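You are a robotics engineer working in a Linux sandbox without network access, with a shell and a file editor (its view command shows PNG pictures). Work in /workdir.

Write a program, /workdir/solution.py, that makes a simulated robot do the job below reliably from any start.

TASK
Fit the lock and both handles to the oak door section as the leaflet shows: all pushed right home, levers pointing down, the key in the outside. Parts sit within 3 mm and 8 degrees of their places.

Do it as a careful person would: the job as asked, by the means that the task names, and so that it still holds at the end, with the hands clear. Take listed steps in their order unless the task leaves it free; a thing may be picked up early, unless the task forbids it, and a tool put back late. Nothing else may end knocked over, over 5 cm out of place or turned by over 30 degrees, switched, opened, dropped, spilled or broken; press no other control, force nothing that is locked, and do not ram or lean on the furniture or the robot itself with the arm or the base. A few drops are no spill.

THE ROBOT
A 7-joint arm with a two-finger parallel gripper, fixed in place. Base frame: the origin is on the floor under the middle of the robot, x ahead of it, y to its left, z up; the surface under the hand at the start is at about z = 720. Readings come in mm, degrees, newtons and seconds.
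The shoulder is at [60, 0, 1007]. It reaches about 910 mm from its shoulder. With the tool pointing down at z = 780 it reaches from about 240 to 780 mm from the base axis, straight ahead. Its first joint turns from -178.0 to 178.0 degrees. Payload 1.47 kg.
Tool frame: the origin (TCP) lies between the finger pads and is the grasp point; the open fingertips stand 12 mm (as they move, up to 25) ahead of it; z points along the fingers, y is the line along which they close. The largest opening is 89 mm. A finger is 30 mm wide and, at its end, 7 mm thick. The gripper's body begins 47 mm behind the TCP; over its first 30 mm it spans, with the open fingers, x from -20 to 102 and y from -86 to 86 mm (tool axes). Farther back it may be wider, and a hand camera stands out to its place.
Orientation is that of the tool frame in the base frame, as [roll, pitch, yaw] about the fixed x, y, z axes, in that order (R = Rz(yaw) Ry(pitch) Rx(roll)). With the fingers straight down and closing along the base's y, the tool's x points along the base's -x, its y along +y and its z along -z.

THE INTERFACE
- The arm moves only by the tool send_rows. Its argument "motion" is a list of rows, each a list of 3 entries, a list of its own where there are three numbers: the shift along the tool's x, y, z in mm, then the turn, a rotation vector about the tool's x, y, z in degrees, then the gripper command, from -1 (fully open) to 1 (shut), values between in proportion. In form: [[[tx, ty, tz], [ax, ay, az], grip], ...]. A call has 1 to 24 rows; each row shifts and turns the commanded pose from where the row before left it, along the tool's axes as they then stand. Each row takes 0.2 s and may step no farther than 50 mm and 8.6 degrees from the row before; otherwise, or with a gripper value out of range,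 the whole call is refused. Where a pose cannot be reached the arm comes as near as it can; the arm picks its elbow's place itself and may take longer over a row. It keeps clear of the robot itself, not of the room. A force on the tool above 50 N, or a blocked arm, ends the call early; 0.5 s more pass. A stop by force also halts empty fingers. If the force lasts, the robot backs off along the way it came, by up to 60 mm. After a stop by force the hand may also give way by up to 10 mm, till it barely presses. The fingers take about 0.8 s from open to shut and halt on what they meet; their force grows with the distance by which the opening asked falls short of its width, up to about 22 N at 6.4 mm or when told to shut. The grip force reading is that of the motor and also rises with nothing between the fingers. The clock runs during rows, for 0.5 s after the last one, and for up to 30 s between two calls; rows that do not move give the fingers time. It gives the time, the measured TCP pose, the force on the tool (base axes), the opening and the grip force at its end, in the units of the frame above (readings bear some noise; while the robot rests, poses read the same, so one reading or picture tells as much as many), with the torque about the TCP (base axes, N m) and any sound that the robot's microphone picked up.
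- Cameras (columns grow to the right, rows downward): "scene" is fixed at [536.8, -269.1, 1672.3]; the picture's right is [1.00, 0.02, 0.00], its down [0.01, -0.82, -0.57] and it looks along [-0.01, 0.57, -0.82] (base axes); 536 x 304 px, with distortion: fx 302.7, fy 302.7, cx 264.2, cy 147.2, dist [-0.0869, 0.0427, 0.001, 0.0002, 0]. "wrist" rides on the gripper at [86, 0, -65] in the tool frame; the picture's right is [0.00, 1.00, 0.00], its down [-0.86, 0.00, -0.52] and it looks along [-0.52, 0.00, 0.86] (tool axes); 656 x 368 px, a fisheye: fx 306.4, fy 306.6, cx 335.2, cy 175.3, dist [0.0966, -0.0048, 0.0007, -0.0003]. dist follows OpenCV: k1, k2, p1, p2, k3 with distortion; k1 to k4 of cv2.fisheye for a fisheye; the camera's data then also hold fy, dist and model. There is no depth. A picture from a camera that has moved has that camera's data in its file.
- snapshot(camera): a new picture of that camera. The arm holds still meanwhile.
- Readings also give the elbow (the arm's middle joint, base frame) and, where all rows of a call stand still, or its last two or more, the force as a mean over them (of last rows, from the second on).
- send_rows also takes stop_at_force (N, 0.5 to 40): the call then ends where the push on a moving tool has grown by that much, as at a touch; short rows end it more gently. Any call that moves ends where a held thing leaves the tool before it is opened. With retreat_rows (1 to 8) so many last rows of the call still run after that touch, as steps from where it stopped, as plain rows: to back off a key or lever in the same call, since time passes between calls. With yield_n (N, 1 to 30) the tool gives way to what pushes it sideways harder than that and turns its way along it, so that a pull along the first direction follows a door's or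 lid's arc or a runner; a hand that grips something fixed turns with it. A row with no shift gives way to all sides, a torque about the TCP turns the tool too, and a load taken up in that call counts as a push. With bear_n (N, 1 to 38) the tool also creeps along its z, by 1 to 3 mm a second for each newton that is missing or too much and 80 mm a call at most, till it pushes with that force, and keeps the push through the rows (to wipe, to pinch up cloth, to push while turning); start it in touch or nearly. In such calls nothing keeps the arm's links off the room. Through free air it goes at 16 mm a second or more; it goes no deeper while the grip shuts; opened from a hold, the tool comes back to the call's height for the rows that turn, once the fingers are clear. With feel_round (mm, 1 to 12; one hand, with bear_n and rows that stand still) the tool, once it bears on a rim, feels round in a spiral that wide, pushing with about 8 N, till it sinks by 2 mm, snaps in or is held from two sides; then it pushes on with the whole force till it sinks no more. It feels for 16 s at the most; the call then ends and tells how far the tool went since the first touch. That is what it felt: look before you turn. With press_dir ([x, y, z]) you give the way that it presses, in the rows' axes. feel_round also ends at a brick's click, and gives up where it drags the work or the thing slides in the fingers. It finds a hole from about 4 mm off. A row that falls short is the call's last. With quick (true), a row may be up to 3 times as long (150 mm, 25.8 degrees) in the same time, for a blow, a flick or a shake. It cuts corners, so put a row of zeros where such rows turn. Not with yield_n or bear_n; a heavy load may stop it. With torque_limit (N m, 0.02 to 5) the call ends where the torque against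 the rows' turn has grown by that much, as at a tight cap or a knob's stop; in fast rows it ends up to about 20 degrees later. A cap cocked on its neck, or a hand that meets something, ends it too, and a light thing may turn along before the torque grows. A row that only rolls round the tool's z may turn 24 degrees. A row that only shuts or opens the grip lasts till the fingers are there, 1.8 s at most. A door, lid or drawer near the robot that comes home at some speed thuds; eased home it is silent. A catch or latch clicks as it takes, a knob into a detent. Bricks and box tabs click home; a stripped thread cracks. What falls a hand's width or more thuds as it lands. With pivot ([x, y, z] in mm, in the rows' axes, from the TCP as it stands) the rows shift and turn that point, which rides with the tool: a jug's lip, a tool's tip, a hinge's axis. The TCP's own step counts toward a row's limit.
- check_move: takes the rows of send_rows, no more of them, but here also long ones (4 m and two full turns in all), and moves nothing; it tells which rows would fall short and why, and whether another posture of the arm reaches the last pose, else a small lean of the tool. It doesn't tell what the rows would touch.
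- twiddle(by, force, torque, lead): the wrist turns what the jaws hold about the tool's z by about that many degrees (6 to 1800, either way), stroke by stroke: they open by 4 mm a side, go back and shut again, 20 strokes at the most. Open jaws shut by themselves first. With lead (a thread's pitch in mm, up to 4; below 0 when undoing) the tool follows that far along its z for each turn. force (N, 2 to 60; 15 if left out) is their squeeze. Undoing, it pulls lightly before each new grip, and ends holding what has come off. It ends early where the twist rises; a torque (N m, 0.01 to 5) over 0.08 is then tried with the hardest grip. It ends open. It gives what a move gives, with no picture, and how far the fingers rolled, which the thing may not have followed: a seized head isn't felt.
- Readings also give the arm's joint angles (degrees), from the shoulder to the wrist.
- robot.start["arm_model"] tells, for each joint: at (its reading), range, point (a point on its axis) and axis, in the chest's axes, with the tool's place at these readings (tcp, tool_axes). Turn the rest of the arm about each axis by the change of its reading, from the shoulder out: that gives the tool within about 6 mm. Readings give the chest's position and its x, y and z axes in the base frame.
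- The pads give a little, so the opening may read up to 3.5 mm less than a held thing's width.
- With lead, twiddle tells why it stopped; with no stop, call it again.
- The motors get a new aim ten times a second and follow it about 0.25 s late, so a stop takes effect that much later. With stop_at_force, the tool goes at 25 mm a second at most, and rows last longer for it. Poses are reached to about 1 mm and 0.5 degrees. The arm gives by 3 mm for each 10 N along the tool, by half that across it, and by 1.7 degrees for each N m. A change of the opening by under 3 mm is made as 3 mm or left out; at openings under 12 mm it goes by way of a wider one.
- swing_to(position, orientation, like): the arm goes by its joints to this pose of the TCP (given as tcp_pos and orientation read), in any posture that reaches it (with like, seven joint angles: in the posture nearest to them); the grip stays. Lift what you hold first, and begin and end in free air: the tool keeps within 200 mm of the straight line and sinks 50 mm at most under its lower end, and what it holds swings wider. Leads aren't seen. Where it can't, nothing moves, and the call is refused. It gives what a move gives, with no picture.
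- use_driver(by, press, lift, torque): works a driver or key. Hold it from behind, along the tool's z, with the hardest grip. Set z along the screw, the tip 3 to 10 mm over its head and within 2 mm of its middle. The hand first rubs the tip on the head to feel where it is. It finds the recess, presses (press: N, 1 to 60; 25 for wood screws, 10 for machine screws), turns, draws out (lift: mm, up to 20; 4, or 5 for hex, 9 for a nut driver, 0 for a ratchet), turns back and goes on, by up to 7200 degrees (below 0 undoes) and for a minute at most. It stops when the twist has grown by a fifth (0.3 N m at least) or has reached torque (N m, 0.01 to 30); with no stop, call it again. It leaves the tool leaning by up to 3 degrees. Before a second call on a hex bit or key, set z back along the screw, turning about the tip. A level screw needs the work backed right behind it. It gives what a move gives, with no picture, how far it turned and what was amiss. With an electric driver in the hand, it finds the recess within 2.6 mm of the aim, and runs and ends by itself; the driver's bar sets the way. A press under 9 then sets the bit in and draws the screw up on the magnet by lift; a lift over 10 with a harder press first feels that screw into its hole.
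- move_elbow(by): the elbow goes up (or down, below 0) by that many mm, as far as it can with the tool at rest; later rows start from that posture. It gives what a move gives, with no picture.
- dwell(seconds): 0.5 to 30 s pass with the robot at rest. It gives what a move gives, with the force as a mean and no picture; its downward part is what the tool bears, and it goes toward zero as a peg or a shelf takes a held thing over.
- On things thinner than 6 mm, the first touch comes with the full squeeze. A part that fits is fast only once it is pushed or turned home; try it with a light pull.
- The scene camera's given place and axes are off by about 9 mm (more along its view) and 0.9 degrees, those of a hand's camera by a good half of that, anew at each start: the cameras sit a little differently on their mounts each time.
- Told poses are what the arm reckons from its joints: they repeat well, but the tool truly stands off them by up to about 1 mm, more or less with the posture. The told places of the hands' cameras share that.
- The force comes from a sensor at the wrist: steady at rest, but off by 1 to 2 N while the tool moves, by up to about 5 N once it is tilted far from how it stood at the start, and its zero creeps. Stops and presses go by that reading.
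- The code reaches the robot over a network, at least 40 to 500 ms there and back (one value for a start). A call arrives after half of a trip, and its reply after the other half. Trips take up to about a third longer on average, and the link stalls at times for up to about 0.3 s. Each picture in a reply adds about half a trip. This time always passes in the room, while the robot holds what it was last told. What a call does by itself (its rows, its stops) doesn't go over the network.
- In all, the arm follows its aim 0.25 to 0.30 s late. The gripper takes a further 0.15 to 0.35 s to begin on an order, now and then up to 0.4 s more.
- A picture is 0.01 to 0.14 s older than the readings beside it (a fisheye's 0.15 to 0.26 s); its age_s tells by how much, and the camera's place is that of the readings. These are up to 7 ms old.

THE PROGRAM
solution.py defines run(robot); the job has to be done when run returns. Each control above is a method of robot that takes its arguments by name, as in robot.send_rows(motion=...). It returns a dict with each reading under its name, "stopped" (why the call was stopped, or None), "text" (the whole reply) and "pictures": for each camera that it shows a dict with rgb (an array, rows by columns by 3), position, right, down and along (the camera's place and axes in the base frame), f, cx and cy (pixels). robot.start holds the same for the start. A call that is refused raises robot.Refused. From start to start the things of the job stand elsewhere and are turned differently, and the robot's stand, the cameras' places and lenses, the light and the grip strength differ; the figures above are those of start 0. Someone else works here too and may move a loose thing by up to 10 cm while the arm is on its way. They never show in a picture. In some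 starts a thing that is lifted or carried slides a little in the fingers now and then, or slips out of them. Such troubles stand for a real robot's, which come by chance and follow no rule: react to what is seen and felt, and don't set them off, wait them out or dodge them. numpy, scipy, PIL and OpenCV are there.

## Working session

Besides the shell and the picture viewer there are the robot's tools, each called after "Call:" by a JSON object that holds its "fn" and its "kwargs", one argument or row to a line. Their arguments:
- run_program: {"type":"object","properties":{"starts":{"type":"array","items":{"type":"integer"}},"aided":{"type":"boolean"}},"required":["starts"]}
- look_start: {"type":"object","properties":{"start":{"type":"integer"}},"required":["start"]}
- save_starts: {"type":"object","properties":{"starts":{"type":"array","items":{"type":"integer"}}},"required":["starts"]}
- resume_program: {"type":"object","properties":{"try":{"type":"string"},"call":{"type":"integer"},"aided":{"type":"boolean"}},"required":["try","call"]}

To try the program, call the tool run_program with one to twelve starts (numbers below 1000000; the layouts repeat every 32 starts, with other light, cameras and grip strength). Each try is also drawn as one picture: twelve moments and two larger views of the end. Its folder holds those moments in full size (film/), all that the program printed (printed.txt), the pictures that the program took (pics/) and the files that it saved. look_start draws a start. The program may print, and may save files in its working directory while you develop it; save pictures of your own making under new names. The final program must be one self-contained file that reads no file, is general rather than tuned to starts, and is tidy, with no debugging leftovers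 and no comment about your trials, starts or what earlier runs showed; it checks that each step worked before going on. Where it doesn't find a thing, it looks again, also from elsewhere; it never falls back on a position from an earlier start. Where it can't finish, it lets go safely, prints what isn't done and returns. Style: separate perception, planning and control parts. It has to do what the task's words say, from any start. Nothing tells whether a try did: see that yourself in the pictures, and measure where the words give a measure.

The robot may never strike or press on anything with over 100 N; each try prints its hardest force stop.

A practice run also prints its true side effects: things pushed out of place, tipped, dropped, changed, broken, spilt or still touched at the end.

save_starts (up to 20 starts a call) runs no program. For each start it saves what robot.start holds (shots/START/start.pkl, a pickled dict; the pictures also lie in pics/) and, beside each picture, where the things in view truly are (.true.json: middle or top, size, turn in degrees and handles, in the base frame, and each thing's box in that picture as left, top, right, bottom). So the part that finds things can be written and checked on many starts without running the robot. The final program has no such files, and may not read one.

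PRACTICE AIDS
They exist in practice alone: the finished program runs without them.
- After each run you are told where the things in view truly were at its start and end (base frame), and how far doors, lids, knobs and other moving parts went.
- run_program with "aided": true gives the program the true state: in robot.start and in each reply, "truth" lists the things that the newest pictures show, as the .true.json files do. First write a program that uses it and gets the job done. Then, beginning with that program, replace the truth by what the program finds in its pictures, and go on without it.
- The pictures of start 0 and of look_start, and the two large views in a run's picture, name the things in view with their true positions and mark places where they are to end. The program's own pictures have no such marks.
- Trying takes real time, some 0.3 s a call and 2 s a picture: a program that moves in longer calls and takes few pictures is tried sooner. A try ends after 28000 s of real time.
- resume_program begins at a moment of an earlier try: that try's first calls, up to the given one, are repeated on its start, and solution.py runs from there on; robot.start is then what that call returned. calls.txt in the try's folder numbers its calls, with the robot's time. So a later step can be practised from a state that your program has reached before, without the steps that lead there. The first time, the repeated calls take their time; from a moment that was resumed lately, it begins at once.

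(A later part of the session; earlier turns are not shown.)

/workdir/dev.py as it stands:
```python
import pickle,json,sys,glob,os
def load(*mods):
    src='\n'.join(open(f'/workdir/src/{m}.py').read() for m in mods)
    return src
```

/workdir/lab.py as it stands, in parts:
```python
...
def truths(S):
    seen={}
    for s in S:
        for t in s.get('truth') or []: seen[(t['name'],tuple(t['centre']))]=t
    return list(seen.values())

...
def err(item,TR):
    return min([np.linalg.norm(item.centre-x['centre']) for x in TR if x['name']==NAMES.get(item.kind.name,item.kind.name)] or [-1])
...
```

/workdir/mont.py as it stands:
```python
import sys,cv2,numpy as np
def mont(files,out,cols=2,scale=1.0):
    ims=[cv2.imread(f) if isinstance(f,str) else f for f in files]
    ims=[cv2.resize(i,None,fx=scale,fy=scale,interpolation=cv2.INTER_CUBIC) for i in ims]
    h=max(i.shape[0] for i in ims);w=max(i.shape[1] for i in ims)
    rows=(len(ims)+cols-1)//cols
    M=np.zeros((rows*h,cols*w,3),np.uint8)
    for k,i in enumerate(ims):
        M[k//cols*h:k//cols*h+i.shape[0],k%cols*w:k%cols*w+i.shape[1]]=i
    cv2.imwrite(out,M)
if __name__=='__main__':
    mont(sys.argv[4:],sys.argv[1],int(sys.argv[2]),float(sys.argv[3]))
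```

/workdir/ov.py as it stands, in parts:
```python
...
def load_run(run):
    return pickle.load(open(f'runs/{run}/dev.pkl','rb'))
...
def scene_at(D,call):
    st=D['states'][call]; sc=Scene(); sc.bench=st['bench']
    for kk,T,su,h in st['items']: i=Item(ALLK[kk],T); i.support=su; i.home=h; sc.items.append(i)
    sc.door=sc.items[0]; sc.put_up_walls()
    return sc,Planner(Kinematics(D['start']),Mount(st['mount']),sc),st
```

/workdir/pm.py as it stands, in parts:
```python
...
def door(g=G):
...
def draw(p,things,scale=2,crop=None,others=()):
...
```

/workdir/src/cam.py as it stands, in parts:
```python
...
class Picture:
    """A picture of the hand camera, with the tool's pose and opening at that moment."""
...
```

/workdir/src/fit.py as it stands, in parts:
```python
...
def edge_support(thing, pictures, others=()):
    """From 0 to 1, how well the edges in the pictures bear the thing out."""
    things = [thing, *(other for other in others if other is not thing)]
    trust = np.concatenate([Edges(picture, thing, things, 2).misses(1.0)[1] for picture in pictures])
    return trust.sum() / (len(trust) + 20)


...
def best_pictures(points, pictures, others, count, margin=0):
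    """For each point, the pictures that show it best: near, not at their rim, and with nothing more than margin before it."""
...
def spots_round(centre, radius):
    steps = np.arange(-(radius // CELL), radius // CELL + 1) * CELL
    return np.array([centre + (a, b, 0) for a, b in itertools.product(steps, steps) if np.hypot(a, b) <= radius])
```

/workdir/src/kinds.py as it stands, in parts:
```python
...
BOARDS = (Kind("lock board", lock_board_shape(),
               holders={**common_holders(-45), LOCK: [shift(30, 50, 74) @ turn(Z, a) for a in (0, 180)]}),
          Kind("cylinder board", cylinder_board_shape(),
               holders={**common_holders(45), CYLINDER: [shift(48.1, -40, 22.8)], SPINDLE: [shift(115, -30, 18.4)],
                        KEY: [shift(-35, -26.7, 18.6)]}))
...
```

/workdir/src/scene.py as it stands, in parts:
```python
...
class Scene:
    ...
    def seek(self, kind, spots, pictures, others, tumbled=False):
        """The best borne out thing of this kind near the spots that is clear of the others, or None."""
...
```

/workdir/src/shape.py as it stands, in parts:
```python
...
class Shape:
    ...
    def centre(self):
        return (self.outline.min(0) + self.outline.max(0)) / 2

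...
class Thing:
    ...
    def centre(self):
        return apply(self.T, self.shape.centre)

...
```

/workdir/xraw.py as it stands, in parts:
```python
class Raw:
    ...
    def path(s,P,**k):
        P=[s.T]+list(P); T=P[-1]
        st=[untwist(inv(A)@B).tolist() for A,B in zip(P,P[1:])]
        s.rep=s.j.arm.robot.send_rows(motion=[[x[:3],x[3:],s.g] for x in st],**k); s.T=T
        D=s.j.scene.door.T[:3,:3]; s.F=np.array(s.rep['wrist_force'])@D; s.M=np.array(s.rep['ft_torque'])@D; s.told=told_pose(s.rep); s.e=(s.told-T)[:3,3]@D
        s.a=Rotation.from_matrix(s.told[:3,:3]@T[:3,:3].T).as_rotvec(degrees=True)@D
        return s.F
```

```bash
cd /workdir; cat src/fit.py src/kin.py; cat sm lg fin.py ov.py tt.py t51.py; ls runs | tail -30
```

```text
def fit(things, pictures, others, give, reaches, about=None, mount_give=(1e-4,) * 6):
    """Move the things, as one body, until their edges lie on those in the pictures.

    give tells how far they may be from where they are now: six spreads along and about the axes of the
    frame about, or else the base's axes. With mount_give, the camera's place on the hand is corrected too.
    """
    about, mount = shift(things[0].centre) if about is None else about, pictures[0].mount
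    stiffness, drift = 1 / np.r_[give, mount_give] ** 2.0, np.zeros(12)
    for reach in reaches:
        found = [Edges(picture, thing, [*things, *others], reach) for picture in pictures for thing in things]
        for spread in np.geomspace(0.7 * reach, max(0.25 * reach, 0.6), 4):
            H, g = np.diag(stiffness), -stiffness * drift
            for edges in (edges for edges in found if len(edges.points)):
                ways, trust = edges.misses(spread)
                J = edges.slopes(about)
                weighted = J.T * trust / max(0.7, 0.5 * spread) ** 2
                H, g = H + weighted @ J, g + weighted @ ways
            step = np.linalg.solve(H, g)
            for thing in things:
                thing.T = about @ twist(step[:6]) @ inv(about) @ thing.T
            about, mount.T, drift = about @ twist(step[:6]), mount.T @ twist(step[6:]), drift + step


def edge_support(thing, pictures, others=()):
    """From 0 to 1, how well the edges in the pictures bear the thing out."""
    things = [thing, *(other for other in others if other is not thing)]
    trust = np.concatenate([Edges(picture, thing, things, 2).misses(1.0)[1] for picture in pictures])
    return trust.sum() / (len(trust) + 20)


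def support(thing, pictures, others=()):
    """From 0 to 1, how well the pictures bear the thing out, by its edges and its colour."""
    others, probes, misfit = [other for other in others if other is not thing], apply(thing.T, thing.shape.probes), [[0]]
    for picture in pictures:
        tones = picture.sample(picture.project(probes)[None])[0]
        misfit.append(colour_misfit(tones)[range(len(probes)), thing.shape.colours][picture.visible(probes, others)])
    return edge_support(thing, pictures, others) * (1 - 0.6 * np.concatenate(misfit).mean())


def best_pictures(points, pictures, others, count, margin=0):
    """For each point, the pictures that show it best: near, not at their rim, and with nothing more than margin before it."""
    costs = []
    for picture in pictures:
        off_centre = np.abs(picture.project(points) / picture.size - 0.5).max(1)
        cost = np.linalg.norm(points - picture.eye, axis=1) * (1 + 8 * (off_centre - 0.4).clip(0))
        costs.append(np.where(picture.visible(points + 12 * Z + margin * unit(picture.eye - points), others), cost, np.inf))
    return [[pictures[k] for k in np.argsort(cost)[:count] if cost[k] < 800] for cost in np.reshape(costs, (-1, len(points))).T]


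def match(shape, poses, spot, moves, picture):
    """How well the shape matches the picture, for each move away from spot and each of the poses there."""
    centres = spot + poses[:, :3, :3] @ shape.centre + poses[:, :3, 3]
    middle = centres.mean(0)
    views = np.argmax(np.einsum("nji,nj->ni", poses[:, :3, :3], picture.eye - centres) @ VIEW_DIRECTIONS.T, 1)
    points, tangents = np.stack([shape.template(view) for view in views], 1) @ poses[:, :3, :3].transpose(0, 2, 1)
    probes = shape.probes @ poses[:, :3, :3].transpose(0, 2, 1)
    points = np.concatenate([points, probes], 1) + spot + poses[:, None, :3, 3]
    pixels = picture.project(points)
    along = picture.project(points[:, :tangents.shape[1]] + tangents) - pixels[:, :tangents.shape[1]]
    layer = np.round(np.arctan2(along[..., 1], along[..., 0]) / np.pi * EDGE_WAYS).astype(int) % EDGE_WAYS
    layer = np.c_[layer, np.tile(EDGE_WAYS + shape.colours, (len(poses), 1))]
    scale = int(np.clip(round(search_step(shape) * picture.focal[0] / np.linalg.norm(middle - picture.eye) / 2.4), 1, 5))
    maps = picture.evidence(scale)
    cell = np.clip(np.round((pixels + 0.5) / scale - 0.5).astype(int) + BORDER, 0, np.array(maps.shape[:0:-1]) - 1)
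    index = np.ravel_multi_index((layer, cell[..., 1], cell[..., 0]), maps.shape)
    steps = np.round((picture.project(middle + moves) - picture.project(middle)) / scale).astype(int) @ (1, maps.shape[2])
    return np.array([maps.take(index + step, mode="clip").sum(1) for step in steps]) / (60 * tangents.shape[1])


def search_step(shape):
    return np.clip(shape.radius / 12, 3.75, 15)


def search(shape, poses, spots, pictures, others, margin=0, count=24):
    """The likeliest poses of the shape, each one of the given poses moved to within CELL / 2 of a spot."""
    steps = round(CELL / search_step(shape))
    moves = np.array([(a, b, 0) for a, b in itertools.product(((np.arange(steps) + 0.5) / steps - 0.5) * CELL, repeat=2)])
    height = np.mean(poses[:, 2, :3] @ shape.centre + poses[:, 2, 3])
    found = []
    for spot, views in zip(spots, best_pictures(spots + height * Z, pictures, others, 4, margin)):
        if views:
            scores = sum(match(shape, poses, spot, moves, picture) for picture in views) / (len(views) + 0.5)
            for k in np.argsort(-scores.max(0))[:8]:
                found.append((scores[:, k].max(), shift(spot + moves[scores[:, k].argmax()]) @ poses[k]))
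    chosen = []
    for _, T in sorted(found, key=lambda entry: -entry[0])[:60 * count]:
        steps = (inv(T) @ np.array(chosen).reshape(-1, 4, 4))[:, :3]
        gaps = np.linalg.norm(steps @ np.r_[shape.centre, 1] - shape.centre, axis=1)
        crowded = np.sum(gaps < shape.radius) >= 5
        alike = np.any((gaps < 2 * search_step(shape)) & (np.trace(steps, axis1=1, axis2=2) > 2.88))
        if not crowded and not alike and all(other.distance(apply(T, shape.outline), 0) > -9 for other in others):
            chosen.append(T)
        if len(chosen) == count:
            break
    return chosen


CELL = 60.0


def resting(shape, attitudes, step, span=360):
    """Poses of the shape at rest on z = 0 with its centre over the origin, turned round in steps."""
    poses = []
    for attitude in attitudes:
        centre = apply(attitude, shape.centre)
        grounded = shift(-centre[0], -centre[1], -apply(attitude, shape.outline)[:, 2].min()) @ attitude
        poses += [turn(Z, angle) @ grounded for angle in np.arange(0, span, step)]
    return np.array(poses)


def spots_round(centre, radius):
    steps = np.arange(-(radius // CELL), radius // CELL + 1) * CELL
    return np.array([centre + (a, b, 0) for a, b in itertools.product(steps, steps) if np.hypot(a, b) <= radius])
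# =============================================================================
# Planning: the arm's postures
# =============================================================================

WRIST_LENGTH = 247.0                # from the wrist's centre to the TCP


class Kinematics:
    """The arm's joint chain, worked for many postures at once."""

    def __init__(self, start):
        model, chest = start["arm_model"], np.array(start["chest position"], float)
        self.zero = np.array(model["at"], float)
        self.low, self.high = np.array(model["range"], float).T
        self.points = chest + np.array(model["point"], float)
        self.axes = unit(model["axis"])
        self.crosses = np.array([np.cross(np.eye(3), axis) for axis in self.axes])
        axes = np.array(model["tool_axes"], float)
        self.tool = frame(chest + np.array(model["tcp"], float), axes[0], axes[2])
        self.shoulder = self.points[0]

    def forward(self, q):
        """Tool poses, and each joint's point and axis, for postures q (n x 7)."""
        angles = np.radians(np.atleast_2d(q) - self.zero).T[..., None, None]
        steps = np.tile(np.eye(4), (*angles.shape[:2], 1, 1))
        steps[..., :3, :3] += np.sin(angles) * self.crosses[:, None] + (1 - np.cos(angles)) * (self.crosses @ self.crosses)[:, None]
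        steps[..., :3, 3] = self.points[:, None] - np.einsum("jnab,jb->jna", steps[..., :3, :3], self.points)
        chain = np.array(list(itertools.accumulate(steps, np.matmul)))
        points, axes = (np.einsum("jnab,jb->nja", chain[..., :3, :3], vectors) for vectors in (self.points, self.axes))
        return chain[-1] @ self.tool, points + chain[..., :3, 3].swapaxes(0, 1), axes

    def seed(self, T):
        """Elbow-up postures that face the poses T."""
        wrist = T[:, :3, 3] - WRIST_LENGTH * T[:, :3, 2] - self.shoulder
        q = np.tile([0.0, 20, 0, 75, 0, 75, 0], (len(T), 1))
        q[:, 0] = np.degrees(np.arctan2(wrist[:, 1], wrist[:, 0]))
        base = self.forward(q)[0]
        swing = Rotation.from_matrix(base[:, :3, :3].transpose(0, 2, 1) @ T[:, :3, :3]).as_quat()
        q[:, 6] = np.clip(wrap(2 * np.degrees(np.arctan2(swing[:, 2], swing[:, 3]))), -165, 165)
        return q

    def inverse(self, T, q=None, tuck=0.3, rounds=40):
        """Postures near q for the poses T, and whether each pose is reached; tuck tells how firmly the elbow is drawn up."""
        T = np.asarray(T).reshape(-1, 4, 4)
        q = self.seed(T) if q is None else np.array(np.broadcast_to(q, (len(T), 7)))
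        for _ in range(rounds):
            now, points, axes = self.forward(q)
            miss = np.c_[(T[:, :3, 3] - now[:, :3, 3]) / 300,
                         Rotation.from_matrix(T[:, :3, :3] @ now[:, :3, :3].transpose(0, 2, 1)).as_rotvec()]
            if np.abs(miss).max() < 2e-4 and np.abs(q[:, 2] * tuck).max() < 0.3:
                break
            J = np.concatenate([np.cross(axes, now[:, None, :3, 3] - points) / 300, axes], 2).transpose(0, 2, 1)
            pull = np.zeros_like(q)
            pull[:, 2] = -np.radians(q[:, 2]) * tuck
            rest = miss - (J @ pull[:, :, None])[:, :, 0]
            step = pull + (J.transpose(0, 2, 1) @ np.linalg.solve(J @ J.transpose(0, 2, 1) + 4e-4 * np.eye(6),
                                                                 rest[:, :, None]))[:, :, 0]
            step *= np.minimum(1, 0.35 / np.abs(step).max(1, keepdims=True).clip(1e-9))
            q = np.clip(q + np.degrees(step), self.low + 3, self.high - 3)
        return q, (np.linalg.norm(miss[:, :3], axis=1) < 0.004) & (np.linalg.norm(miss[:, 3:], axis=1) < 0.005)
#!/bin/bash
# summary of runs: sm PREFIX
for d in runs/$1_start*; do echo "## $d $(tail -1 $d/log.txt)"; grep "SETBACK\|SLID\|Traceback\|Error\|stop:\|LOST \['\|NONE" $d/log.txt | sed 's/; the commanded.*F \[/ [/; s/ held [0-9.]* w[0-9.]* \[[^]]*\]//' | cut -c1-${W:-110} | head -${N:-14}; done
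#!/bin/bash
# lg RUN [from [to]] [pattern to drop]
grep -v "${4:-confirm\|reg \|held\|anchor}" runs/$1/log.txt | awk -F'[][]' -v a=${2:-0} -v b=${3:-99999} '$2>=a && $2<=b' | cut -c1-${W:-200}
# last true pose of each part against its home, in the door frame
from ov import *
for d in sorted(glob.glob(f'runs/{sys.argv[1]}_start*')):
    D=pickle.load(open(d+'/dev.pkl','rb')); S=[s for s in D['shots'] if s['state']['items']]
    if not S: continue
    door=S[-1]['state']['items'][0][1]; last={}
    for s in S:
        for t in s['truth']:
            for kind in PARTS:
                if NAMES[kind.name]==t['name']:
                    for k,h in enumerate(kind.homes):
                        e=apply(inv(door),t['centre'])-apply(h,kind.shape.centre)
                        if np.linalg.norm(e)<25: last[kind.name[:4]+str(k)]=(e,t['tilt'],s['call'])
    print(d[5:],' '.join(f"{n}:{np.linalg.norm(e):.1f}"+(f"[{e[0]:.1f},{e[1]:.1f},{e[2]:.1f}|t{t}]" if np.linalg.norm(e)>2 or 3<t<177 else '') for n,(e,t,c) in last.items()))
from lab import *
from PIL import Image
kw_off=os.environ.get("OFF",0)
ALLK=(DOOR,)+BOARDS+LEAFLETS+PARTS
def load_run(run):
    return pickle.load(open(f'runs/{run}/dev.pkl','rb'))
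def shot(run,D,call,after=True):
    """picture at this call, scene as of the next picture (after) or before"""
    k=[s['call'] for s in D['shots']].index(call); s=D['shots'][k]
    st=D['shots'][k+1]['state'] if after and k+1<len(D['shots']) else s['state']
    sc=Scene()
    for kk,T,su,h in st['items']: i=Item(ALLK[kk],T); i.support=su; i.home=h; sc.items.append(i)
    sc.door=sc.items[0] if sc.items else None
    f=sorted(glob.glob(f'runs/{run}/pics/*_wrist.png'),key=lambda n:int(os.path.basename(n).split('_')[0])); f=f[len(f)-len(D['shots'])+k-int(kw_off):]
    p=Picture(dict(s,rgb=np.array(Image.open(f[0]).convert('RGB'))),s['T'],s['width'],Mount(st['mount']))
    part=None
    if s['held']:
        h=D['shots'][k+1]['held'] if after and k+1<len(D['shots']) and D['shots'][k+1]['held'] else s['held']
        part=sc.items[h[0]]; part.T=s['T']@h[1]
    return p,sc,part,s
if __name__=='__main__':
    run=sys.argv[1]; D=load_run(run); kw=dict(a.split('=') for a in sys.argv[2:] if '=' in a); ims=[]
    for c in [int(a) for a in sys.argv[2:] if '=' not in a]:
        p,sc,part,s=shot(run,D,c,kw.get('after','1')=='1')
        crop=eval(kw.get('crop','None'))
        ims.append(draw(p,[] if 'plain' in kw else sc.items,float(kw.get('scale',1)),crop,label=c))
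    n=int(kw.get('cols',2)); ims+=[0*ims[0]]*(-len(ims)%n)
    cv2.imwrite('ov.png',np.vstack([np.hstack(ims[i:i+n]) for i in range(0,len(ims),n)]))
def scene_at(D,call):
    st=D['states'][call]; sc=Scene(); sc.bench=st['bench']
    for kk,T,su,h in st['items']: i=Item(ALLK[kk],T); i.support=su; i.home=h; sc.items.append(i)
    sc.door=sc.items[0]; sc.put_up_walls()
    return sc,Planner(Kinematics(D['start']),Mount(st['mount']),sc),st
# truth of named things in the door frame through a run
from ov import *
run=sys.argv[1]; D=load_run(run); names=sys.argv[2].split(','); last={}
door=[s for s in D['shots'] if s['state']['items']][-1]['state']['items'][0][1]
for s in D['shots']:
    out=[]
    for t in s['truth']:
        if any(n in t['name'] for n in names):
            c=apply(inv(door),t['centre'])
            if np.abs(c).max()<140:
                key=(t['name'],c[1]>0 and 'spindle' not in t['name'] and 'cyl' not in t['name']); v=(tuple(c.round(1)),t['yaw'],t['tilt'],tuple(t['foot_top_z']))
                if last.get(key)!=v: last[key]=v; out.append(f"{t['name'][-7:]} {c.round(1)} y{t['yaw']:.0f} t{t['tilt']} {t['foot_top_z']}")
    if out: print(s['call'],' | '.join(out))
from ov import *
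rng=np.random.default_rng(int(sys.argv[1])); import collections
res=collections.defaultdict(list); bad=[]
for run in sys.argv[2:]:
    D=load_run(run); L=[l for l in open(f'runs/{run}/log.txt') if '== ' in l]; seen=set()
    for l in L:
        name=l.split('== ')[1].split(' at')[0]; c=int(l[1:l.index(']')])
        if name in seen: continue
        seen.add(name)
        for trial in range(4):
            sc,pl,st=scene_at(D,c); kind=[k for k in PARTS if k.name==name][0]; part=[p for p in sc.of(kind) if p.home is None][0]; others=sc.without(part)
            for _ in range(5000):
                base=[sc.door,*sc.of(*BOARDS)][rng.choice(3,p=(.5,.25,.25))]; xy=apply(base.T,(rng.uniform(-190,190),rng.uniform(-130,130),0))
                T0=kind.rests[rng.integers(len(kind.rests))] if trial<3 else kind.tumbles[rng.integers(len(kind.tumbles))]
                if trial<3 and (kind is LOCK and T0[2,2]>.9 or kind.wheel and abs(T0[2,1])<.1 or kind is CYLINDER and abs(T0[2,1])>.9): continue
                for h in (0,8.8,10.7):
                    part.T=shift(xy[0],xy[1],sc.height+h)@T0; g=min(part.clearance(o,30) for o in others)
                    if g>=0: break
                if g>=0 and (g<25 if trial<3 else g<3) and np.abs(sc.bench-part.centre)[:,:2].max(1).min()<(60 if h==0 else 200): break
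            t=time.process_time(); m=pl.next_move(part); t1=time.process_time()-t; how='plan'
            if m is None: m=pl.clearing(part); how='clear' if m else 'NONE'
            res[name].append(f"{how if how!='plan' else ''}{m.cost if m else 0:.0f}{'t' if trial==3 else ''}({time.process_time()-t:.0f}s)")
            if how!='plan': bad.append((run,c,name,part.T)); print(run,c,name,how,apply(inv(base.T),part.centre).round(),base.kind.name,'up',part.T[2,:3],flush=True)
for k,v in res.items(): print(k,*v)
pickle.dump(bad,open(f'bad{sys.argv[1]}.pkl','wb'))
037_start1
037_start2
037_start3
037_start4
037_start5
037_start6
038_start6
039_start6
040_start6
041_start3
042_start0
042_start3
042_start5
042_start7
042_start8
042_start9
043_start5
044_start0
045_start10
045_start11
045_start12
045_start13
045_start14
045_start15
045_start16
045_start17
045_start18
045_start19
045_start20
045_start21
```

```bash
cd /workdir; for s in 10 12 13 17; do echo "### $s"; grep -n "DROP\|FAILED" runs/045_start$s/log.txt | head -12 | cut -c1-80 | tr '\n' ';'; echo; done; W=150 ./lg 045_start10 150 520 'confirm\|reg \|held\|anchor\|touch\|lead\|aim' | head -70
```

```text
### 10
42:[110] DROP cylinder [ -7. -77. 236.];71:[168] DROP spindle [  75. -255.  167.];1825:[3638] FAILED ['cylinder'];1840:[3676] DROP rose [  7. -43. 216.];1928:[3887] DROP lever [-130.  110.  106.];
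### 12
59:[177] DROP lock [  0.   0. 277.];83:[229] DROP cylinder [ -9. -77. 219.];1472:[3513] FAILED ['cylinder', 'spindle'];1483:[3535] DROP rose [103. 152. 155.];3399:[9326] FAILED ['rose'];
### 13
14:[53] DROP lock [  3.  68. 278.];102:[225] DROP cylinder [ -7. -77. 237.];130:[278] DROP spindle [  73. -319.  270.];1855:[3508] FAILED ['cylinder'];1896:[3599] DROP rose [-33. -69. 310.];2008:[3857] DROP lever [-157.   -2.  308.];
### 17
49:[124] DROP cylinder [-66.  42. 273.];1836:[3750] FAILED ['cylinder'];1849:[3772] DROP rose [ 67.  10. 284.];2005:[4138] DROP lever [-121.  109.  129.];
[154]  review 3 cylind 0.67 d0.3/0 spindl 0.55 d0.5/0 0s
[154]  plan HOME0 c1.7 take 0/112 0.0 leave 0/-99 1.7 sh39 2s
[167]  picked F [-0.3  0.1 -0.4]
[167]  carry HOME0 c1.6 take - leave 0/-99 1.6 sh40
[168]    stop: None F [0.1 0.1 0.3] ['heard: thud']
[168] DROP spindle [  75. -255.  167.]
[172] SETBACK the spindle slipped from the fingers
[172] == search ['spindle'] ['spindle']
[180]  review 3 cylind 0.69 d0.3/0 leafle 0.69 d6.9/1 keyhol 0.51 d0.8/9 key 0.68 d1.0/0 lever 0.45 d0.7/0 rose 0.46 d0.7/166 cylind 0.78 d3.0/18 3s
[180]  found spindl 0.64 [  77. -268.   25.] up[0. 0. 1.] e0 2s
[180] == spindle at [  77. -268.   25.] clock 394 cpu 102 wall 757
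[188]  review 3 cylind 0.66 d0.3/0 keyhol 0.60 d0.3/9 cylind 0.68 d0.5/0 spindl 0.56 d0.4/2 1s
[188]  plan HOME0 c2.9 take 0/-125 0.9 leave 0/-99 1.7 sh39 0s
[201]  picked F [ 0.   0.1 -0.3]
[201]  carry HOME0 c1.7 take - leave 0/-99 1.7 sh39
[205] SETBACK the spindle slipped from the fingers
[205] == search ['spindle'] ['spindle']
[221]  review 7 cylind 0.72 d0.4/0 leafle 0.71 d9.5/1 keyhol 0.63 d0.5/1 lever 0.51 d1.1/0 rose 0.49 d0.7/4 rose 0.52 d0.5/2 cylind 0.77 d0.9/0 5s
[221]  found spindl 0.56 [-19. -92.   3.] up[-0. -0.  1.] e1 3s
[221]  inspect 4 lock0 0.71 -0.1(0.6) PROUD [] LOST [] 1s
[221] == spindle at [-19. -92.   3.] clock 472 cpu 115 wall 849
[229]  review 3 lever 0.42 d1.2/0 rose 0.44 d0.6/6 cylind 0.70 d0.3/0 spindl 0.56 d0.9/1 1s
[229]  plan HOME0 c3.1 take 0/-24 1.1 leave 0/-99 1.7 sh39 0s
[242]  picked F [-0.2 -0.1 -0.4]
[242]  carry HOME0 c1.7 take - leave 1/-100 1.7 sh40
[278]  push spindle 10
[287]   press 10 moved [ 0.1 48.6 -0.5] left [-0.4 -0.4  0.1]
[293]  inspect 2 lock0 0.65 -0.2(0.6) spindl0 0.55 0.6(0.5) PROUD [] LOST [] 1s
[293] == cylinder at [  67. -155.    7.] clock 622 cpu 120 wall 1031
[300]  review 3 cylind 0.72 d0.2/0 0s
[300]  plan NONE 20s
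[300]  clearing CLEAR c3.3 take 8/-10 0.7 0s
[313]  picked F [ 0.2 -0.1 -1.2]
[314]  parking st[  37. -156.    8.] c1.0 take - leave 9/136 1.0 sh0 0s
[335]  inspect 4 lock0 0.70 -0.1(0.6) spindl0 0.57 0.7(0.5) PROUD [] LOST [] 1s
[335] == cylinder at [  31. -151.    8.] clock 725 cpu 144 wall 1160
[343]  review 3 cylind 0.72 d1.1/0 0s
[343]  plan NONE 21s
[343]  clearing CLEAR c3.3 take 8/136 0.7 0s
[358]  picked F [ 0.1 -0.1 -1.4]
[359]  parking st[  37. -156.    8.] c1.0 take - leave 9/136 0.9 sh0 0s
[378]  inspect 4 lock0 0.70 -0.1(0.6) spindl0 0.58 0.8(0.5) PROUD [] LOST [] 1s
[378] == cylinder at [  31. -151.    8.] clock 829 cpu 168 wall 1277
[386]  review 3 cylind 0.75 d0.9/0 0s
[386]  plan NONE 24s
[386]  clearing CLEAR c3.3 take 8/136 0.7 0s
[401]  picked F [ 0.2  0.  -1.4]
[402]  parking st[  37. -156.    8.] c0.8 take - leave 9/136 0.8 sh0 0s
[421]  inspect 4 lock0 0.70 -0.0(0.6) spindl0 0.58 0.6(0.5) PROUD [] LOST [] 1s
[421] == cylinder at [  31. -151.    8.] clock 936 cpu 197 wall 1432
[429]  review 3 keyhol 0.64 d0.8/1 rose 0.47 d0.7/0 cylind 0.76 d1.6/0 2s
[429]  plan NONE 22s
[429]  clearing CLEAR c3.3 take 8/136 0.7 0s
[444]  picked F [ 0.5  0.2 -1.7]
[445]  parking st[  37. -156.    8.] c1.0 take - leave 8/136 0.9 sh0 0s
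[464]  inspect 4 lock0 0.70 -0.1(0.6) spindl0 0.58 0.8(0.5) PROUD [] LOST [] 1s
[464] == cylinder at [  31. -151.    8.] clock 1043 cpu 224 wall 1560
[472]  review 3 cylind 0.73 d0.9/0 0s
[472]  plan NONE 23s
[472]  clearing CLEAR c3.3 take 8/136 0.7 0s
[487]  picked F [ 0.1  0.  -1.6]
[488]  parking st[  37. -156.    8.] c0.9 take - leave 9/136 0.9 sh0 0s
[507]  inspect 4 lock0 0.70 -0.1(0.6) spindl0 0.57 0.8(0.5) PROUD [] LOST [] 1s
[507] == cylinder at [  31. -151.    8.] clock 1149 cpu 251 wall 1689
[515]  review 3 cylind 0.74 d0.9/0 0s
[515]  plan NONE 24s
[515]  clearing CLEAR c3.3 take 8/136 0.7 0s
```

```bash
cd /workdir; for d in runs/03[4-9]_start* runs/04[0-4]_start*; do [ -f $d/log.txt ] && echo "$d picks $(grep -c 'picked F' $d/log.txt) slid $(grep -c SLID $d/log.txt) drop $(grep 'slipped' $d/log.txt | sed 's/SETBACK the//; s/slipped.*//' | tr '\n' ' ')"; done; cat lab.py | head -40
```

```text
runs/034_start1 picks 1 slid 0 drop 
runs/035_start1 picks 0 slid 0 drop 
runs/036_start1 picks 0 slid 0 drop 
runs/037_start1 picks 12 slid 0 drop 
runs/037_start2 picks 17 slid 3 drop 
runs/037_start3 picks 4 slid 1 drop 
runs/037_start4 picks 12 slid 4 drop [745]  lever  
runs/037_start5 picks 11 slid 0 drop 
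runs/037_start6 picks 11 slid 1 drop 
runs/038_start6 picks 1 slid 1 drop 
runs/039_start6 picks 1 slid 0 drop 
runs/040_start6 picks 1 slid 0 drop 
runs/042_start0 picks 12 slid 1 drop 
runs/042_start3 picks 10 slid 2 drop [61]  lock  [404]  keyhole plate  [636]  keyhole plate  
runs/042_start5 picks 13 slid 3 drop [663]  lever  
runs/042_start7 picks 12 slid 1 drop 
runs/042_start8 picks 13 slid 1 drop 
runs/042_start9 picks 18 slid 10 drop [616]  lever  [716]  lever  
runs/043_start5 picks 4 slid 2 drop 
runs/044_start0 picks 3 slid 0 drop 
from dev import *
import time
from mont import mont
MODS=['geo','shape','models','cam','fit','kinds','scene','kin','grips','plan']
exec(load(*MODS))
np.set_printoptions(suppress=True,linewidth=170,precision=2)
NOMINAL=twist([86.2,0,-64.3,-24.38,-24.35,87.6])
def pictures(run,mount=None):
    S=pickle.load(open(f'runs/{run}/shots.pkl','rb')); m=Mount(NOMINAL.copy() if mount is None else mount)
    return [Picture(s,s['T'],s['width'],m) for s in S],S
def draw(p,things,scale=2,crop=None,others=(),label=''):
    im=cv2.resize(np.ascontiguousarray(p.rgb[:,:,::-1]),None,fx=scale,fy=scale,interpolation=cv2.INTER_CUBIC)
    for t in things:
        e=Edges(p,t,list(things)+list(others),2)
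        if not len(e.points): continue
        w,tr=e.misses(1.0)
        for o,k in zip(e.origin,tr):
            cv2.circle(im,tuple((((o+0.5)*scale-0.5)*16).astype(int)),16,(0,255,0) if k>0.35 else (0,0,255),-1,cv2.LINE_AA,4)
    if crop is not None: im=np.ascontiguousarray(im[int(max(0,crop[1])*scale):int(crop[3]*scale),int(max(0,crop[0])*scale):int(crop[2]*scale)])
    if label and im.size: cv2.putText(im,str(label),(4,16),0,0.55,(0,255,255),2)
    return im
def truths(S):
    seen={}
    for s in S:
        for t in s.get('truth') or []: seen[(t['name'],tuple(t['centre']))]=t
    return list(seen.values())

NAMES={'lock':'sash lock','cylinder':'lock cylinder','spindle':'square spindle','keyhole plate':'keyhole plate','rose':'lever rose','lever':'steel lever','key':'door key'}
def err(item,TR):
    return min([np.linalg.norm(item.centre-x['centre']) for x in TR if x['name']==NAMES.get(item.kind.name,item.kind.name)] or [-1])
ALL={k.name+str(i):k for i,k in enumerate((DOOR,)+BOARDS+LEAFLETS+PARTS)}
def dump(sc,mount,f): pickle.dump(([( [n for n in ALL if ALL[n] is i.kind][0],i.T,i.support) for i in sc.items],sc.bench,mount.T),open(f,'wb'))
def undump(f):
    it,b,M=pickle.load(open(f,'rb')); sc=Scene(); sc.bench=b
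    for n,T,s in it: i=Item(ALL[n],T); i.support=s; sc.items.append(i)
    sc.door=sc.items[0]; sc.put_up_walls(); return sc,M

KIN=Kinematics(pickle.load(open('/workdir/shots/0/start.pkl','rb')))
```

```bash
cd /workdir; for s in 12 16 19; do echo "### $s"; grep  "DROP\|FAILED\|SETBACK\|found\|tumbled\|Error\|nudge " runs/045_start$s/log.txt | grep -v cylind | cut -c1-130 | head -48; done
```

```text
### 12
[23]  found cyli leaf leaf keyh cyli spin key lock leve leve keyh rose rose 66s
[57]  found  4s
[82]  found  4s
[96]  found lock 0.59 [135. 319.  52.] up[0.  0.1 1. ] e1 5s
[96] SETBACK something is not where it was
[122]  found  4s
[147]  found  4s
[177] DROP lock [  0.   0. 277.]
[181] SETBACK the lock slipped from the fingers
[195]  found lock 2s
[3535] DROP rose [103. 152. 155.]
[3539] SETBACK the rose slipped from the fingers
[3555]  found rose 0.65 [101. 133.  11.] up[-0.  1. -0.] e1 6s
[3562]   tumbled rose 9 0.39 e94 6s
[3738] SETBACK the rose doesn't stay put in the fingers
[3830]   tumbled rose 3 0.28 e76 4s
[3902]   tumbled rose 7 0.37 e173 6s
[4087] SETBACK the rose doesn't stay put in the fingers
[4118]   tumbled rose 7 0.39 e172 6s
[4149]   tumbled rose 7 0.37 e178 6s
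[4224]   tumbled rose 107 0.36 e148 61s
[4224]  found rose 0.36 [  31. -114.   25.] up[-1.  -0.   0.3] e148 71s
[4224] SETBACK something is not where it was
[4232]   tumbled rose 7 0.33 e213 6s
[4416] SETBACK the rose doesn't stay put in the fingers
[4458]  found rose 0.48 [ -37. -123.   11.] up[ 0.  1. -0.] e181 8s
[4458] SETBACK something is not where it was
[4512]   tumbled rose 55 0.31 e254 33s
[4512]  found rose 0.40 [-219.  167.   25.] up[-1. -0.  0.] e337 40s
[4512] SETBACK something is not where it was
[4519]   tumbled rose 1 0.13 e310 3s
[4551]   tumbled rose 7 0.39 e166 7s
[4732] SETBACK the rose doesn't stay put in the fingers
[4764]   tumbled rose 7 0.40 e176 5s
[4946] SETBACK the rose doesn't stay put in the fingers
[4976]   tumbled rose 8 0.30 e140 7s
[5007]   tumbled rose 9 0.24 e177 7s
[5040]   tumbled rose 7 0.35 e180 5s
[5071]   tumbled rose 7 0.35 e190 6s
[5100]   tumbled rose 7 0.31 e184 6s
[5130]   tumbled rose 7 0.32 e205 6s
[5161]   tumbled rose 7 0.36 e141 6s
[5190]   tumbled rose 7 0.39 e187 6s
[5372] SETBACK the rose doesn't stay put in the fingers
[5402]   tumbled rose 7 0.36 e146 6s
[5584] SETBACK the rose doesn't stay put in the fingers
[5616]   tumbled rose 7 0.32 e186 5s
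[5794] SETBACK the rose doesn't stay put in the fingers
### 16
[25]  found lock cyli leaf leaf keyh keyh cyli spin key lock leve leve rose rose 61s
[55] DROP lock [ 17.  89. 340.]
[59] SETBACK the lock slipped from the fingers
[74]  found lock 0.63 [ 58. 141.  15.] up[-0.1  1.   0.1] e1 3s
[211] SETBACK the lock does not go in
[444] DROP spindle [ 18. -34. 287.]
[448] SETBACK the spindle slipped from the fingers
[463]  found spindl 0.59 [  38. -112.    9.] up[0.  0.1 1. ] e2 3s
[584] SETBACK the spindle does not go in
[695] DROP rose [ -1.  46. 215.]
[719] SETBACK the rose slipped from the fingers
[734]  found rose 0.69 [29. 75.  9.] up[-0.1 -1.   0.2] e11 6s
[758] SETBACK the rose has moved far in the fingers
[806] DROP keyhole plate [ -0.  32. 230.]
[821] SETBACK the keyhole plate slipped from the fingers
[837]  found keyhol 0.69 [-82. 192.   3.] up[ 0.  1. -0.] e2 6s
[1262] SETBACK the rose doesn't stay put in the fingers
[1322]   tumbled rose 4 0.26 e77 4s
[1504] SETBACK the rose doesn't stay put in the fingers
    poses = search(kind.shape, kind.tumbles if tumbled else kind.rests, spots, pictures, others, 40 * tumbled)
ValueError: cannot reshape array of size 0 into shape (0)
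### 19
[23]  found cyli leaf leaf keyh cyli spin key lock leve leve keyh rose rose 67s
[59]  found lock 4s
[81] DROP lock [  9.  25. 342.]
[85] SETBACK the lock slipped from the fingers
[102]   tumbled lock 90 0.35 e246 35s
[102]   tumbled rose 92 0.26 e356 40s
[102]   tumbled rose 92 0.26 e356 40s
[102]  found lock 0.46 [180. 229.  13.] up[-0.  -1.  -0.1] e3 rose 0.43 [-24. 257.  33.] up[ 0.3  0.  -0.9] e350 rose 0.34 [ 167. 
[261] DROP spindle [ -10. -171.  140.]
[265] SETBACK the spindle slipped from the fingers
[282]   tumbled spindle 100 0.46 e0 14s
[690] SETBACK something is not where it was
[759]   tumbled keyhole plate 8 0.39 e186 6s
[761] SETBACK there is no free way
[767]   tumbled keyhole plate 9 0.40 e2 5s
[791] DROP keyhole plate [ -6.  66. 223.]
[795] SETBACK the keyhole plate slipped from the fingers
[812]  found keyhol 0.53 [-51.  46.  37.] up[0.9 0.  0.4] e3 5s
[869]   tumbled keyhole plate 61 0.37 e171 33s
[869]  found keyhol 0.38 [-222.  -18.   25.] up[ 0.9 -0.   0.5] e2 39s
[869] SETBACK something is not where it was
[878]   tumbled keyhole plate 3 0.37 e75 3s
[912]   tumbled keyhole plate 8 0.40 e36 6s
[942]   tumbled keyhole plate 7 0.61 e77 4s
[947] SETBACK the keyhole plate is not where it was
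[956]   tumbled rose 9 0.35 e337 6s
[968] DROP rose [ -3. 147. 269.]
[972] SETBACK the rose slipped from the fingers
[989]   tumbled rose 104 0.34 e272 49s
[989]  found keyhol 0.48 [-99. 201.  24.] up[-0.1  0.1  1. ] e4 rose 0.35 [-27. 177.  21.] up[-0.9 -0.2 -0.3] e271 63s
[1028]   tumbled keyhole plate 7 0.39 e2 6s
[1077]   tumbled keyhole plate 63 0.40 e2 35s
[1077]  found keyhol 0.40 [-182.  -23.   24.] up[ 1.   0.  -0.2] e2 42s
[1077] SETBACK something is not where it was
[1086]   tumbled keyhole plate 7 0.42 e2 4s
[1119]   tumbled keyhole plate 6 0.36 e1 4s
[1164]   tumbled keyhole plate 62 0.39 e2 34s
[1164]  found keyhol 0.39 [-206.  -34.   25.] up[ 1.  -0.   0.1] e2 42s
[1164] SETBACK something is not where it was
[1173]   tumbled keyhole plate 6 0.43 e1 4s
[1206]   tumbled keyhole plate 7 0.34 e3 3s
[1254]   tumbled keyhole plate 64 0.37 e2 28s
[1254]  found keyhol 0.37 [-209.  -30.   25.] up[ 1.  -0.   0.2] e2 32s
[1254] SETBACK something is not where it was
[1265]   tumbled keyhole plate 3 0.25 e31 2s
[1311]   tumbled keyhole plate 63 0.42 e4 34s
[1311]  found keyhol 0.42 [-185.  -21.   24.] up[-1.  -0.1 -0.2] e4 40s
[1311] SETBACK something is not where it was
```

```bash
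cd /workdir; for s in 10 11 12 13 14 15 16 17 18 19 20 21; do echo "$s $(grep 'survey' runs/045_start$s/log.txt | cut -c1-230)"; done; python3 - <<'E'
from ov import *
D=load_run('045_start12'); print([s['call'] for s in D['shots'][:20]])
for t in truths(D['shots'][:12]): print(t['name'],t['centre'],t.get('yaw'),t.get('size'))
E
```

```text
10 [30] survey door [370.9 505.2 910.3] 0.70 lock 0.64 cyli 0.69 leaf 0.66 leaf 0.50 keyh 0.51 keyh 0.57 cyli 0.66 spin 0.68 key 0.75 lock 0.73 leve 0.60 leve 0.49 rose 0.51 rose 0.50 73s
11 [33] survey door [ 469.9 -104.8  910.4] 0.70 lock 0.63 cyli 0.65 leaf 0.75 keyh 0.54 keyh 0.57 cyli 0.58 spin 0.62 key 0.70 lock 0.53 leve 0.52 leve 0.47 rose 0.56 rose 0.53 74s
12 [31] survey door [406.5 328.3 910.4] 0.57 cyli 0.55 leaf 0.63 leaf 0.73 keyh 0.50 cyli 0.61 spin 0.63 key 0.72 lock 0.31 leve 0.49 leve 0.45 keyh 0.51 rose 0.50 rose 0.44 78s
13 [33] survey door [570.3  -6.5 910.9] 0.72 lock 0.59 cyli 0.65 leaf 0.71 leaf 0.49 leve 0.57 keyh 0.64 keyh 0.58 cyli 0.65 spin 0.66 key 0.73 lock 0.80 leve 0.46 rose 0.58 rose 0.53 64s
14 [31] survey door [ 469.5 -105.4  910.7] 0.70 lock 0.56 cyli 0.69 leaf 0.64 leaf 0.73 keyh 0.63 keyh 0.53 cyli 0.61 spin 0.59 key 0.66 lock 0.80 leve 0.46 leve 0.44 rose 0.53 rose 0.42 71s
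15 [30] survey door [441.9 364.1 909.6] 0.65 lock 0.59 cyli 0.66 leaf 0.65 leaf 0.72 leve 0.52 keyh 0.59 keyh 0.57 cyli 0.61 spin 0.65 key 0.74 lock 0.63 leve 0.49 rose 0.51 rose 0.48 71s
16 [34] survey door [ 520.3 -104.1  909.6] 0.71 lock 0.51 cyli 0.65 leaf 0.58 leaf 0.67 keyh 0.50 keyh 0.60 cyli 0.64 spin 0.63 key 0.71 lock 0.73 leve 0.49 leve 0.48 rose 0.51 rose 0.44 71s
17 [34] survey door [513.1 363.9 909.8] 0.70 lock 0.56 cyli 0.66 leaf 0.71 leaf 0.50 keyh 0.48 keyh 0.57 cyli 0.67 spin 0.69 key 0.76 lock 0.79 leve 0.50 leve 0.49 rose 0.53 rose 0.41 72s
18 [33] survey door [519.9 -55.6 909.6] 0.65 lock 0.52 cyli 0.64 leaf 0.59 leaf 0.49 keyh 0.51 lock 0.64 keyh 0.61 cyli 0.63 spin 0.63 key 0.74 leve 0.53 leve 0.44 rose 0.57 rose 0.44 71s
19 [32] survey door [511.7 363.6 911.7] 0.63 cyli 0.58 leaf 0.55 leaf 0.63 keyh 0.48 cyli 0.61 spin 0.62 key 0.69 lock 0.58 leve 0.49 leve 0.43 keyh 0.48 rose 0.39 rose 0.32 77s
20 [31] survey door [441.4 364.4 910.3] 0.69 lock 0.56 cyli 0.66 leaf 0.70 leaf 0.75 keyh 0.57 lock 0.69 keyh 0.56 cyli 0.63 spin 0.63 key 0.75 leve 0.54 leve 0.44 rose 0.50 rose 0.36 69s
21 [33] survey door [469.7 -54.9 910.5] 0.65 lock 0.57 cyli 0.56 leaf 0.74 keyh 0.59 keyh 0.57 cyli 0.56 spin 0.62 key 0.73 lock 0.53 leve 0.50 leve 0.45 rose 0.35 78s
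[2, 4, 6, 8, 10, 12, 14, 16, 18, 21, 23, 25, 27, 29, 31, 34, 36, 38, 40, 42]
sash lock [277.0, 649.0, 772.0] -62.0 [22.0, 190.0, 86.0]
square spindle [702.0, 159.0, 747.0] -46.0 [110.0, 8.0, 8.0]
lock cylinder [654.0, 100.0, 751.0] -46.0 [66.0, 33.0, 16.0]
lever rose [365.0, 526.0, 745.0] -68.0 [23.0, 50.0, 50.0]
keyhole plate [312.0, 560.0, 754.0] -62.0 [10.0, 50.0, 50.0]
steel lever [262.0, 416.0, 730.0] 176.0 [58.0, 19.0, 124.0]
lever rose [448.0, -4.0, 745.0] -121.0 [23.0, 50.0, 50.0]
keyhole plate [581.0, 148.0, 754.0] -46.0 [10.0, 50.0, 50.0]
steel lever [359.0, 119.0, 729.0] 18.0 [58.0, 19.0, 124.0]
door key [592.0, 57.0, 747.0] -46.0 [52.0, 25.0, 8.0]
cylinder board [598.0, 101.0, 752.0] -46.0 [180.0, 310.0, 65.0]
leaflet [748.0, 355.0, 853.0] -46.0 [420.0, 193.0, 265.0]
lock board [274.0, 591.0, 752.0] -62.0 [180.0, 310.0, 65.0]
leaflet [35.0, 743.0, 838.0] -135.0 [420.0, 235.0, 236.0]
```

```bash
cd /workdir; python3 ov.py 045_start12 2 4 8 10 12 14 16 18 21 23 cols=3 scale=0.8 plain=1
```

```text
(no output)
```

View /workdir/ov.png

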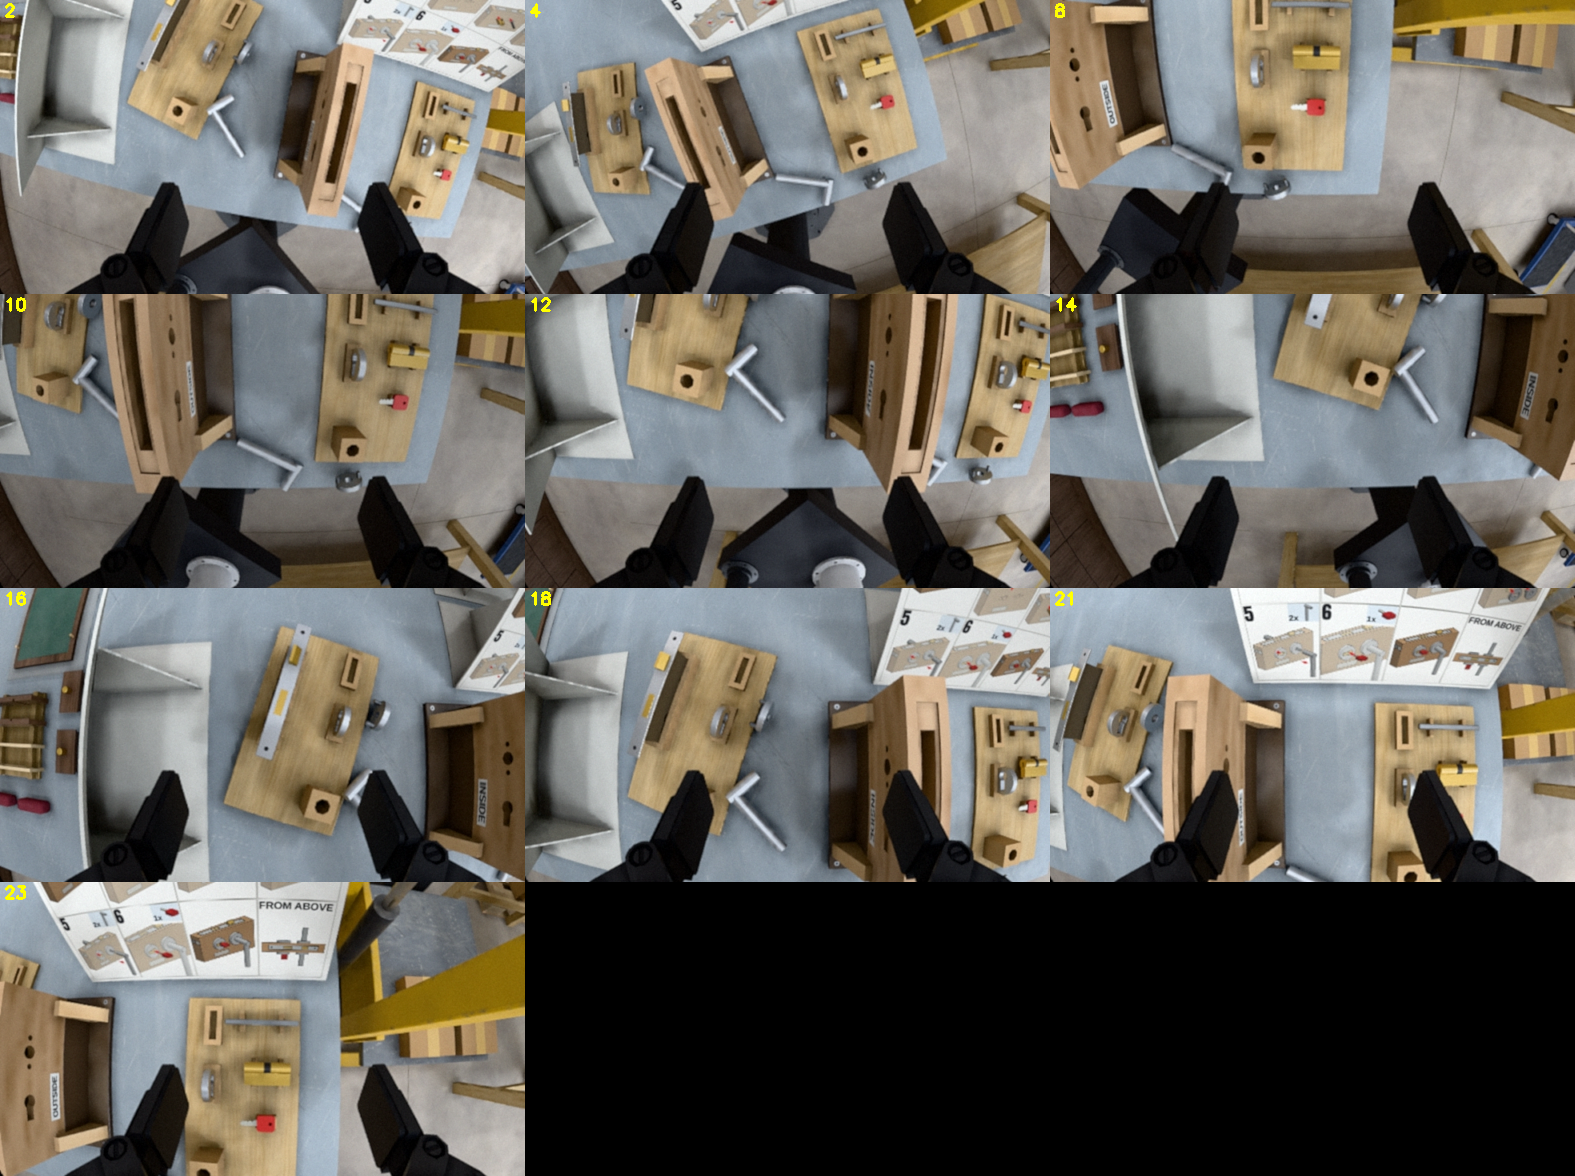

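```bash
cd /workdir; cat > sv.py <<'E'
from ov import *
def pics(run,D,a,b,mount):
    f=sorted(glob.glob(f'runs/{run}/pics/*_wrist.png'),key=lambda n:int(os.path.basename(n).split('_')[0])); f=f[len(f)-len(D['shots']):]
    ks=[k for k,s in enumerate(D['shots']) if a<=s['call']<=b]
    return [Picture(dict(D['shots'][k],rgb=np.array(Image.open(f[k]).convert('RGB'))),D['shots'][k]['T'],D['shots'][k]['width'],mount) for k in ks],[D['shots'][k] for k in ks]
def survey_pics(run):
    D=load_run(run); end=int([l for l in open(f'runs/{run}/log.txt') if ' found ' in l][0][1:].split(']')[0])
    sc,pl,st=scene_at(D,min(D['states'])); P,S=pics(run,D,0,end,pl.mount)
    return D,sc,pl,P,S
E
cat > t54.py <<'E'
from sv import *
for run in sys.argv[1:]:
    D,sc,pl,P,S=survey_pics(run); TR=truths(S)
    sc.items=[sc.door]
    for kind in BOARDS:
        t=time.process_time(); b=sc.seek(kind,spots_round(np.r_[sc.door.centre[:2],sc.height],700),P,sc.items)
        print(run,kind.name,b and (round(b.support,2),round(err(b,TR),1),round(edge_support(b,best_pictures(b.centre[None],P,sc.items,8)[0],sc.items),2)),round(time.process_time()-t)); sc.items.append(b)
    ims=[draw(p,sc.items[1:],1.2,others=[sc.door]) for p in best_pictures(sc.items[1].centre[None],P,[sc.door],4)[0]]
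    cv2.imwrite('ov.png',np.vstack([np.hstack(ims[:2]),np.hstack(ims[2:])]))
E
python3 t54.py 045_start19 045_start12
```

```text
045_start19 lock board (np.float64(0.46), np.float64(3.1), np.float64(0.5)) 4
045_start19 cylinder board (np.float64(0.57), np.float64(0.9), np.float64(0.58)) 4
045_start12 lock board (np.float64(0.44), np.float64(0.4), np.float64(0.46)) 4
045_start12 cylinder board (np.float64(0.55), np.float64(1.1), np.float64(0.61)) 4
```

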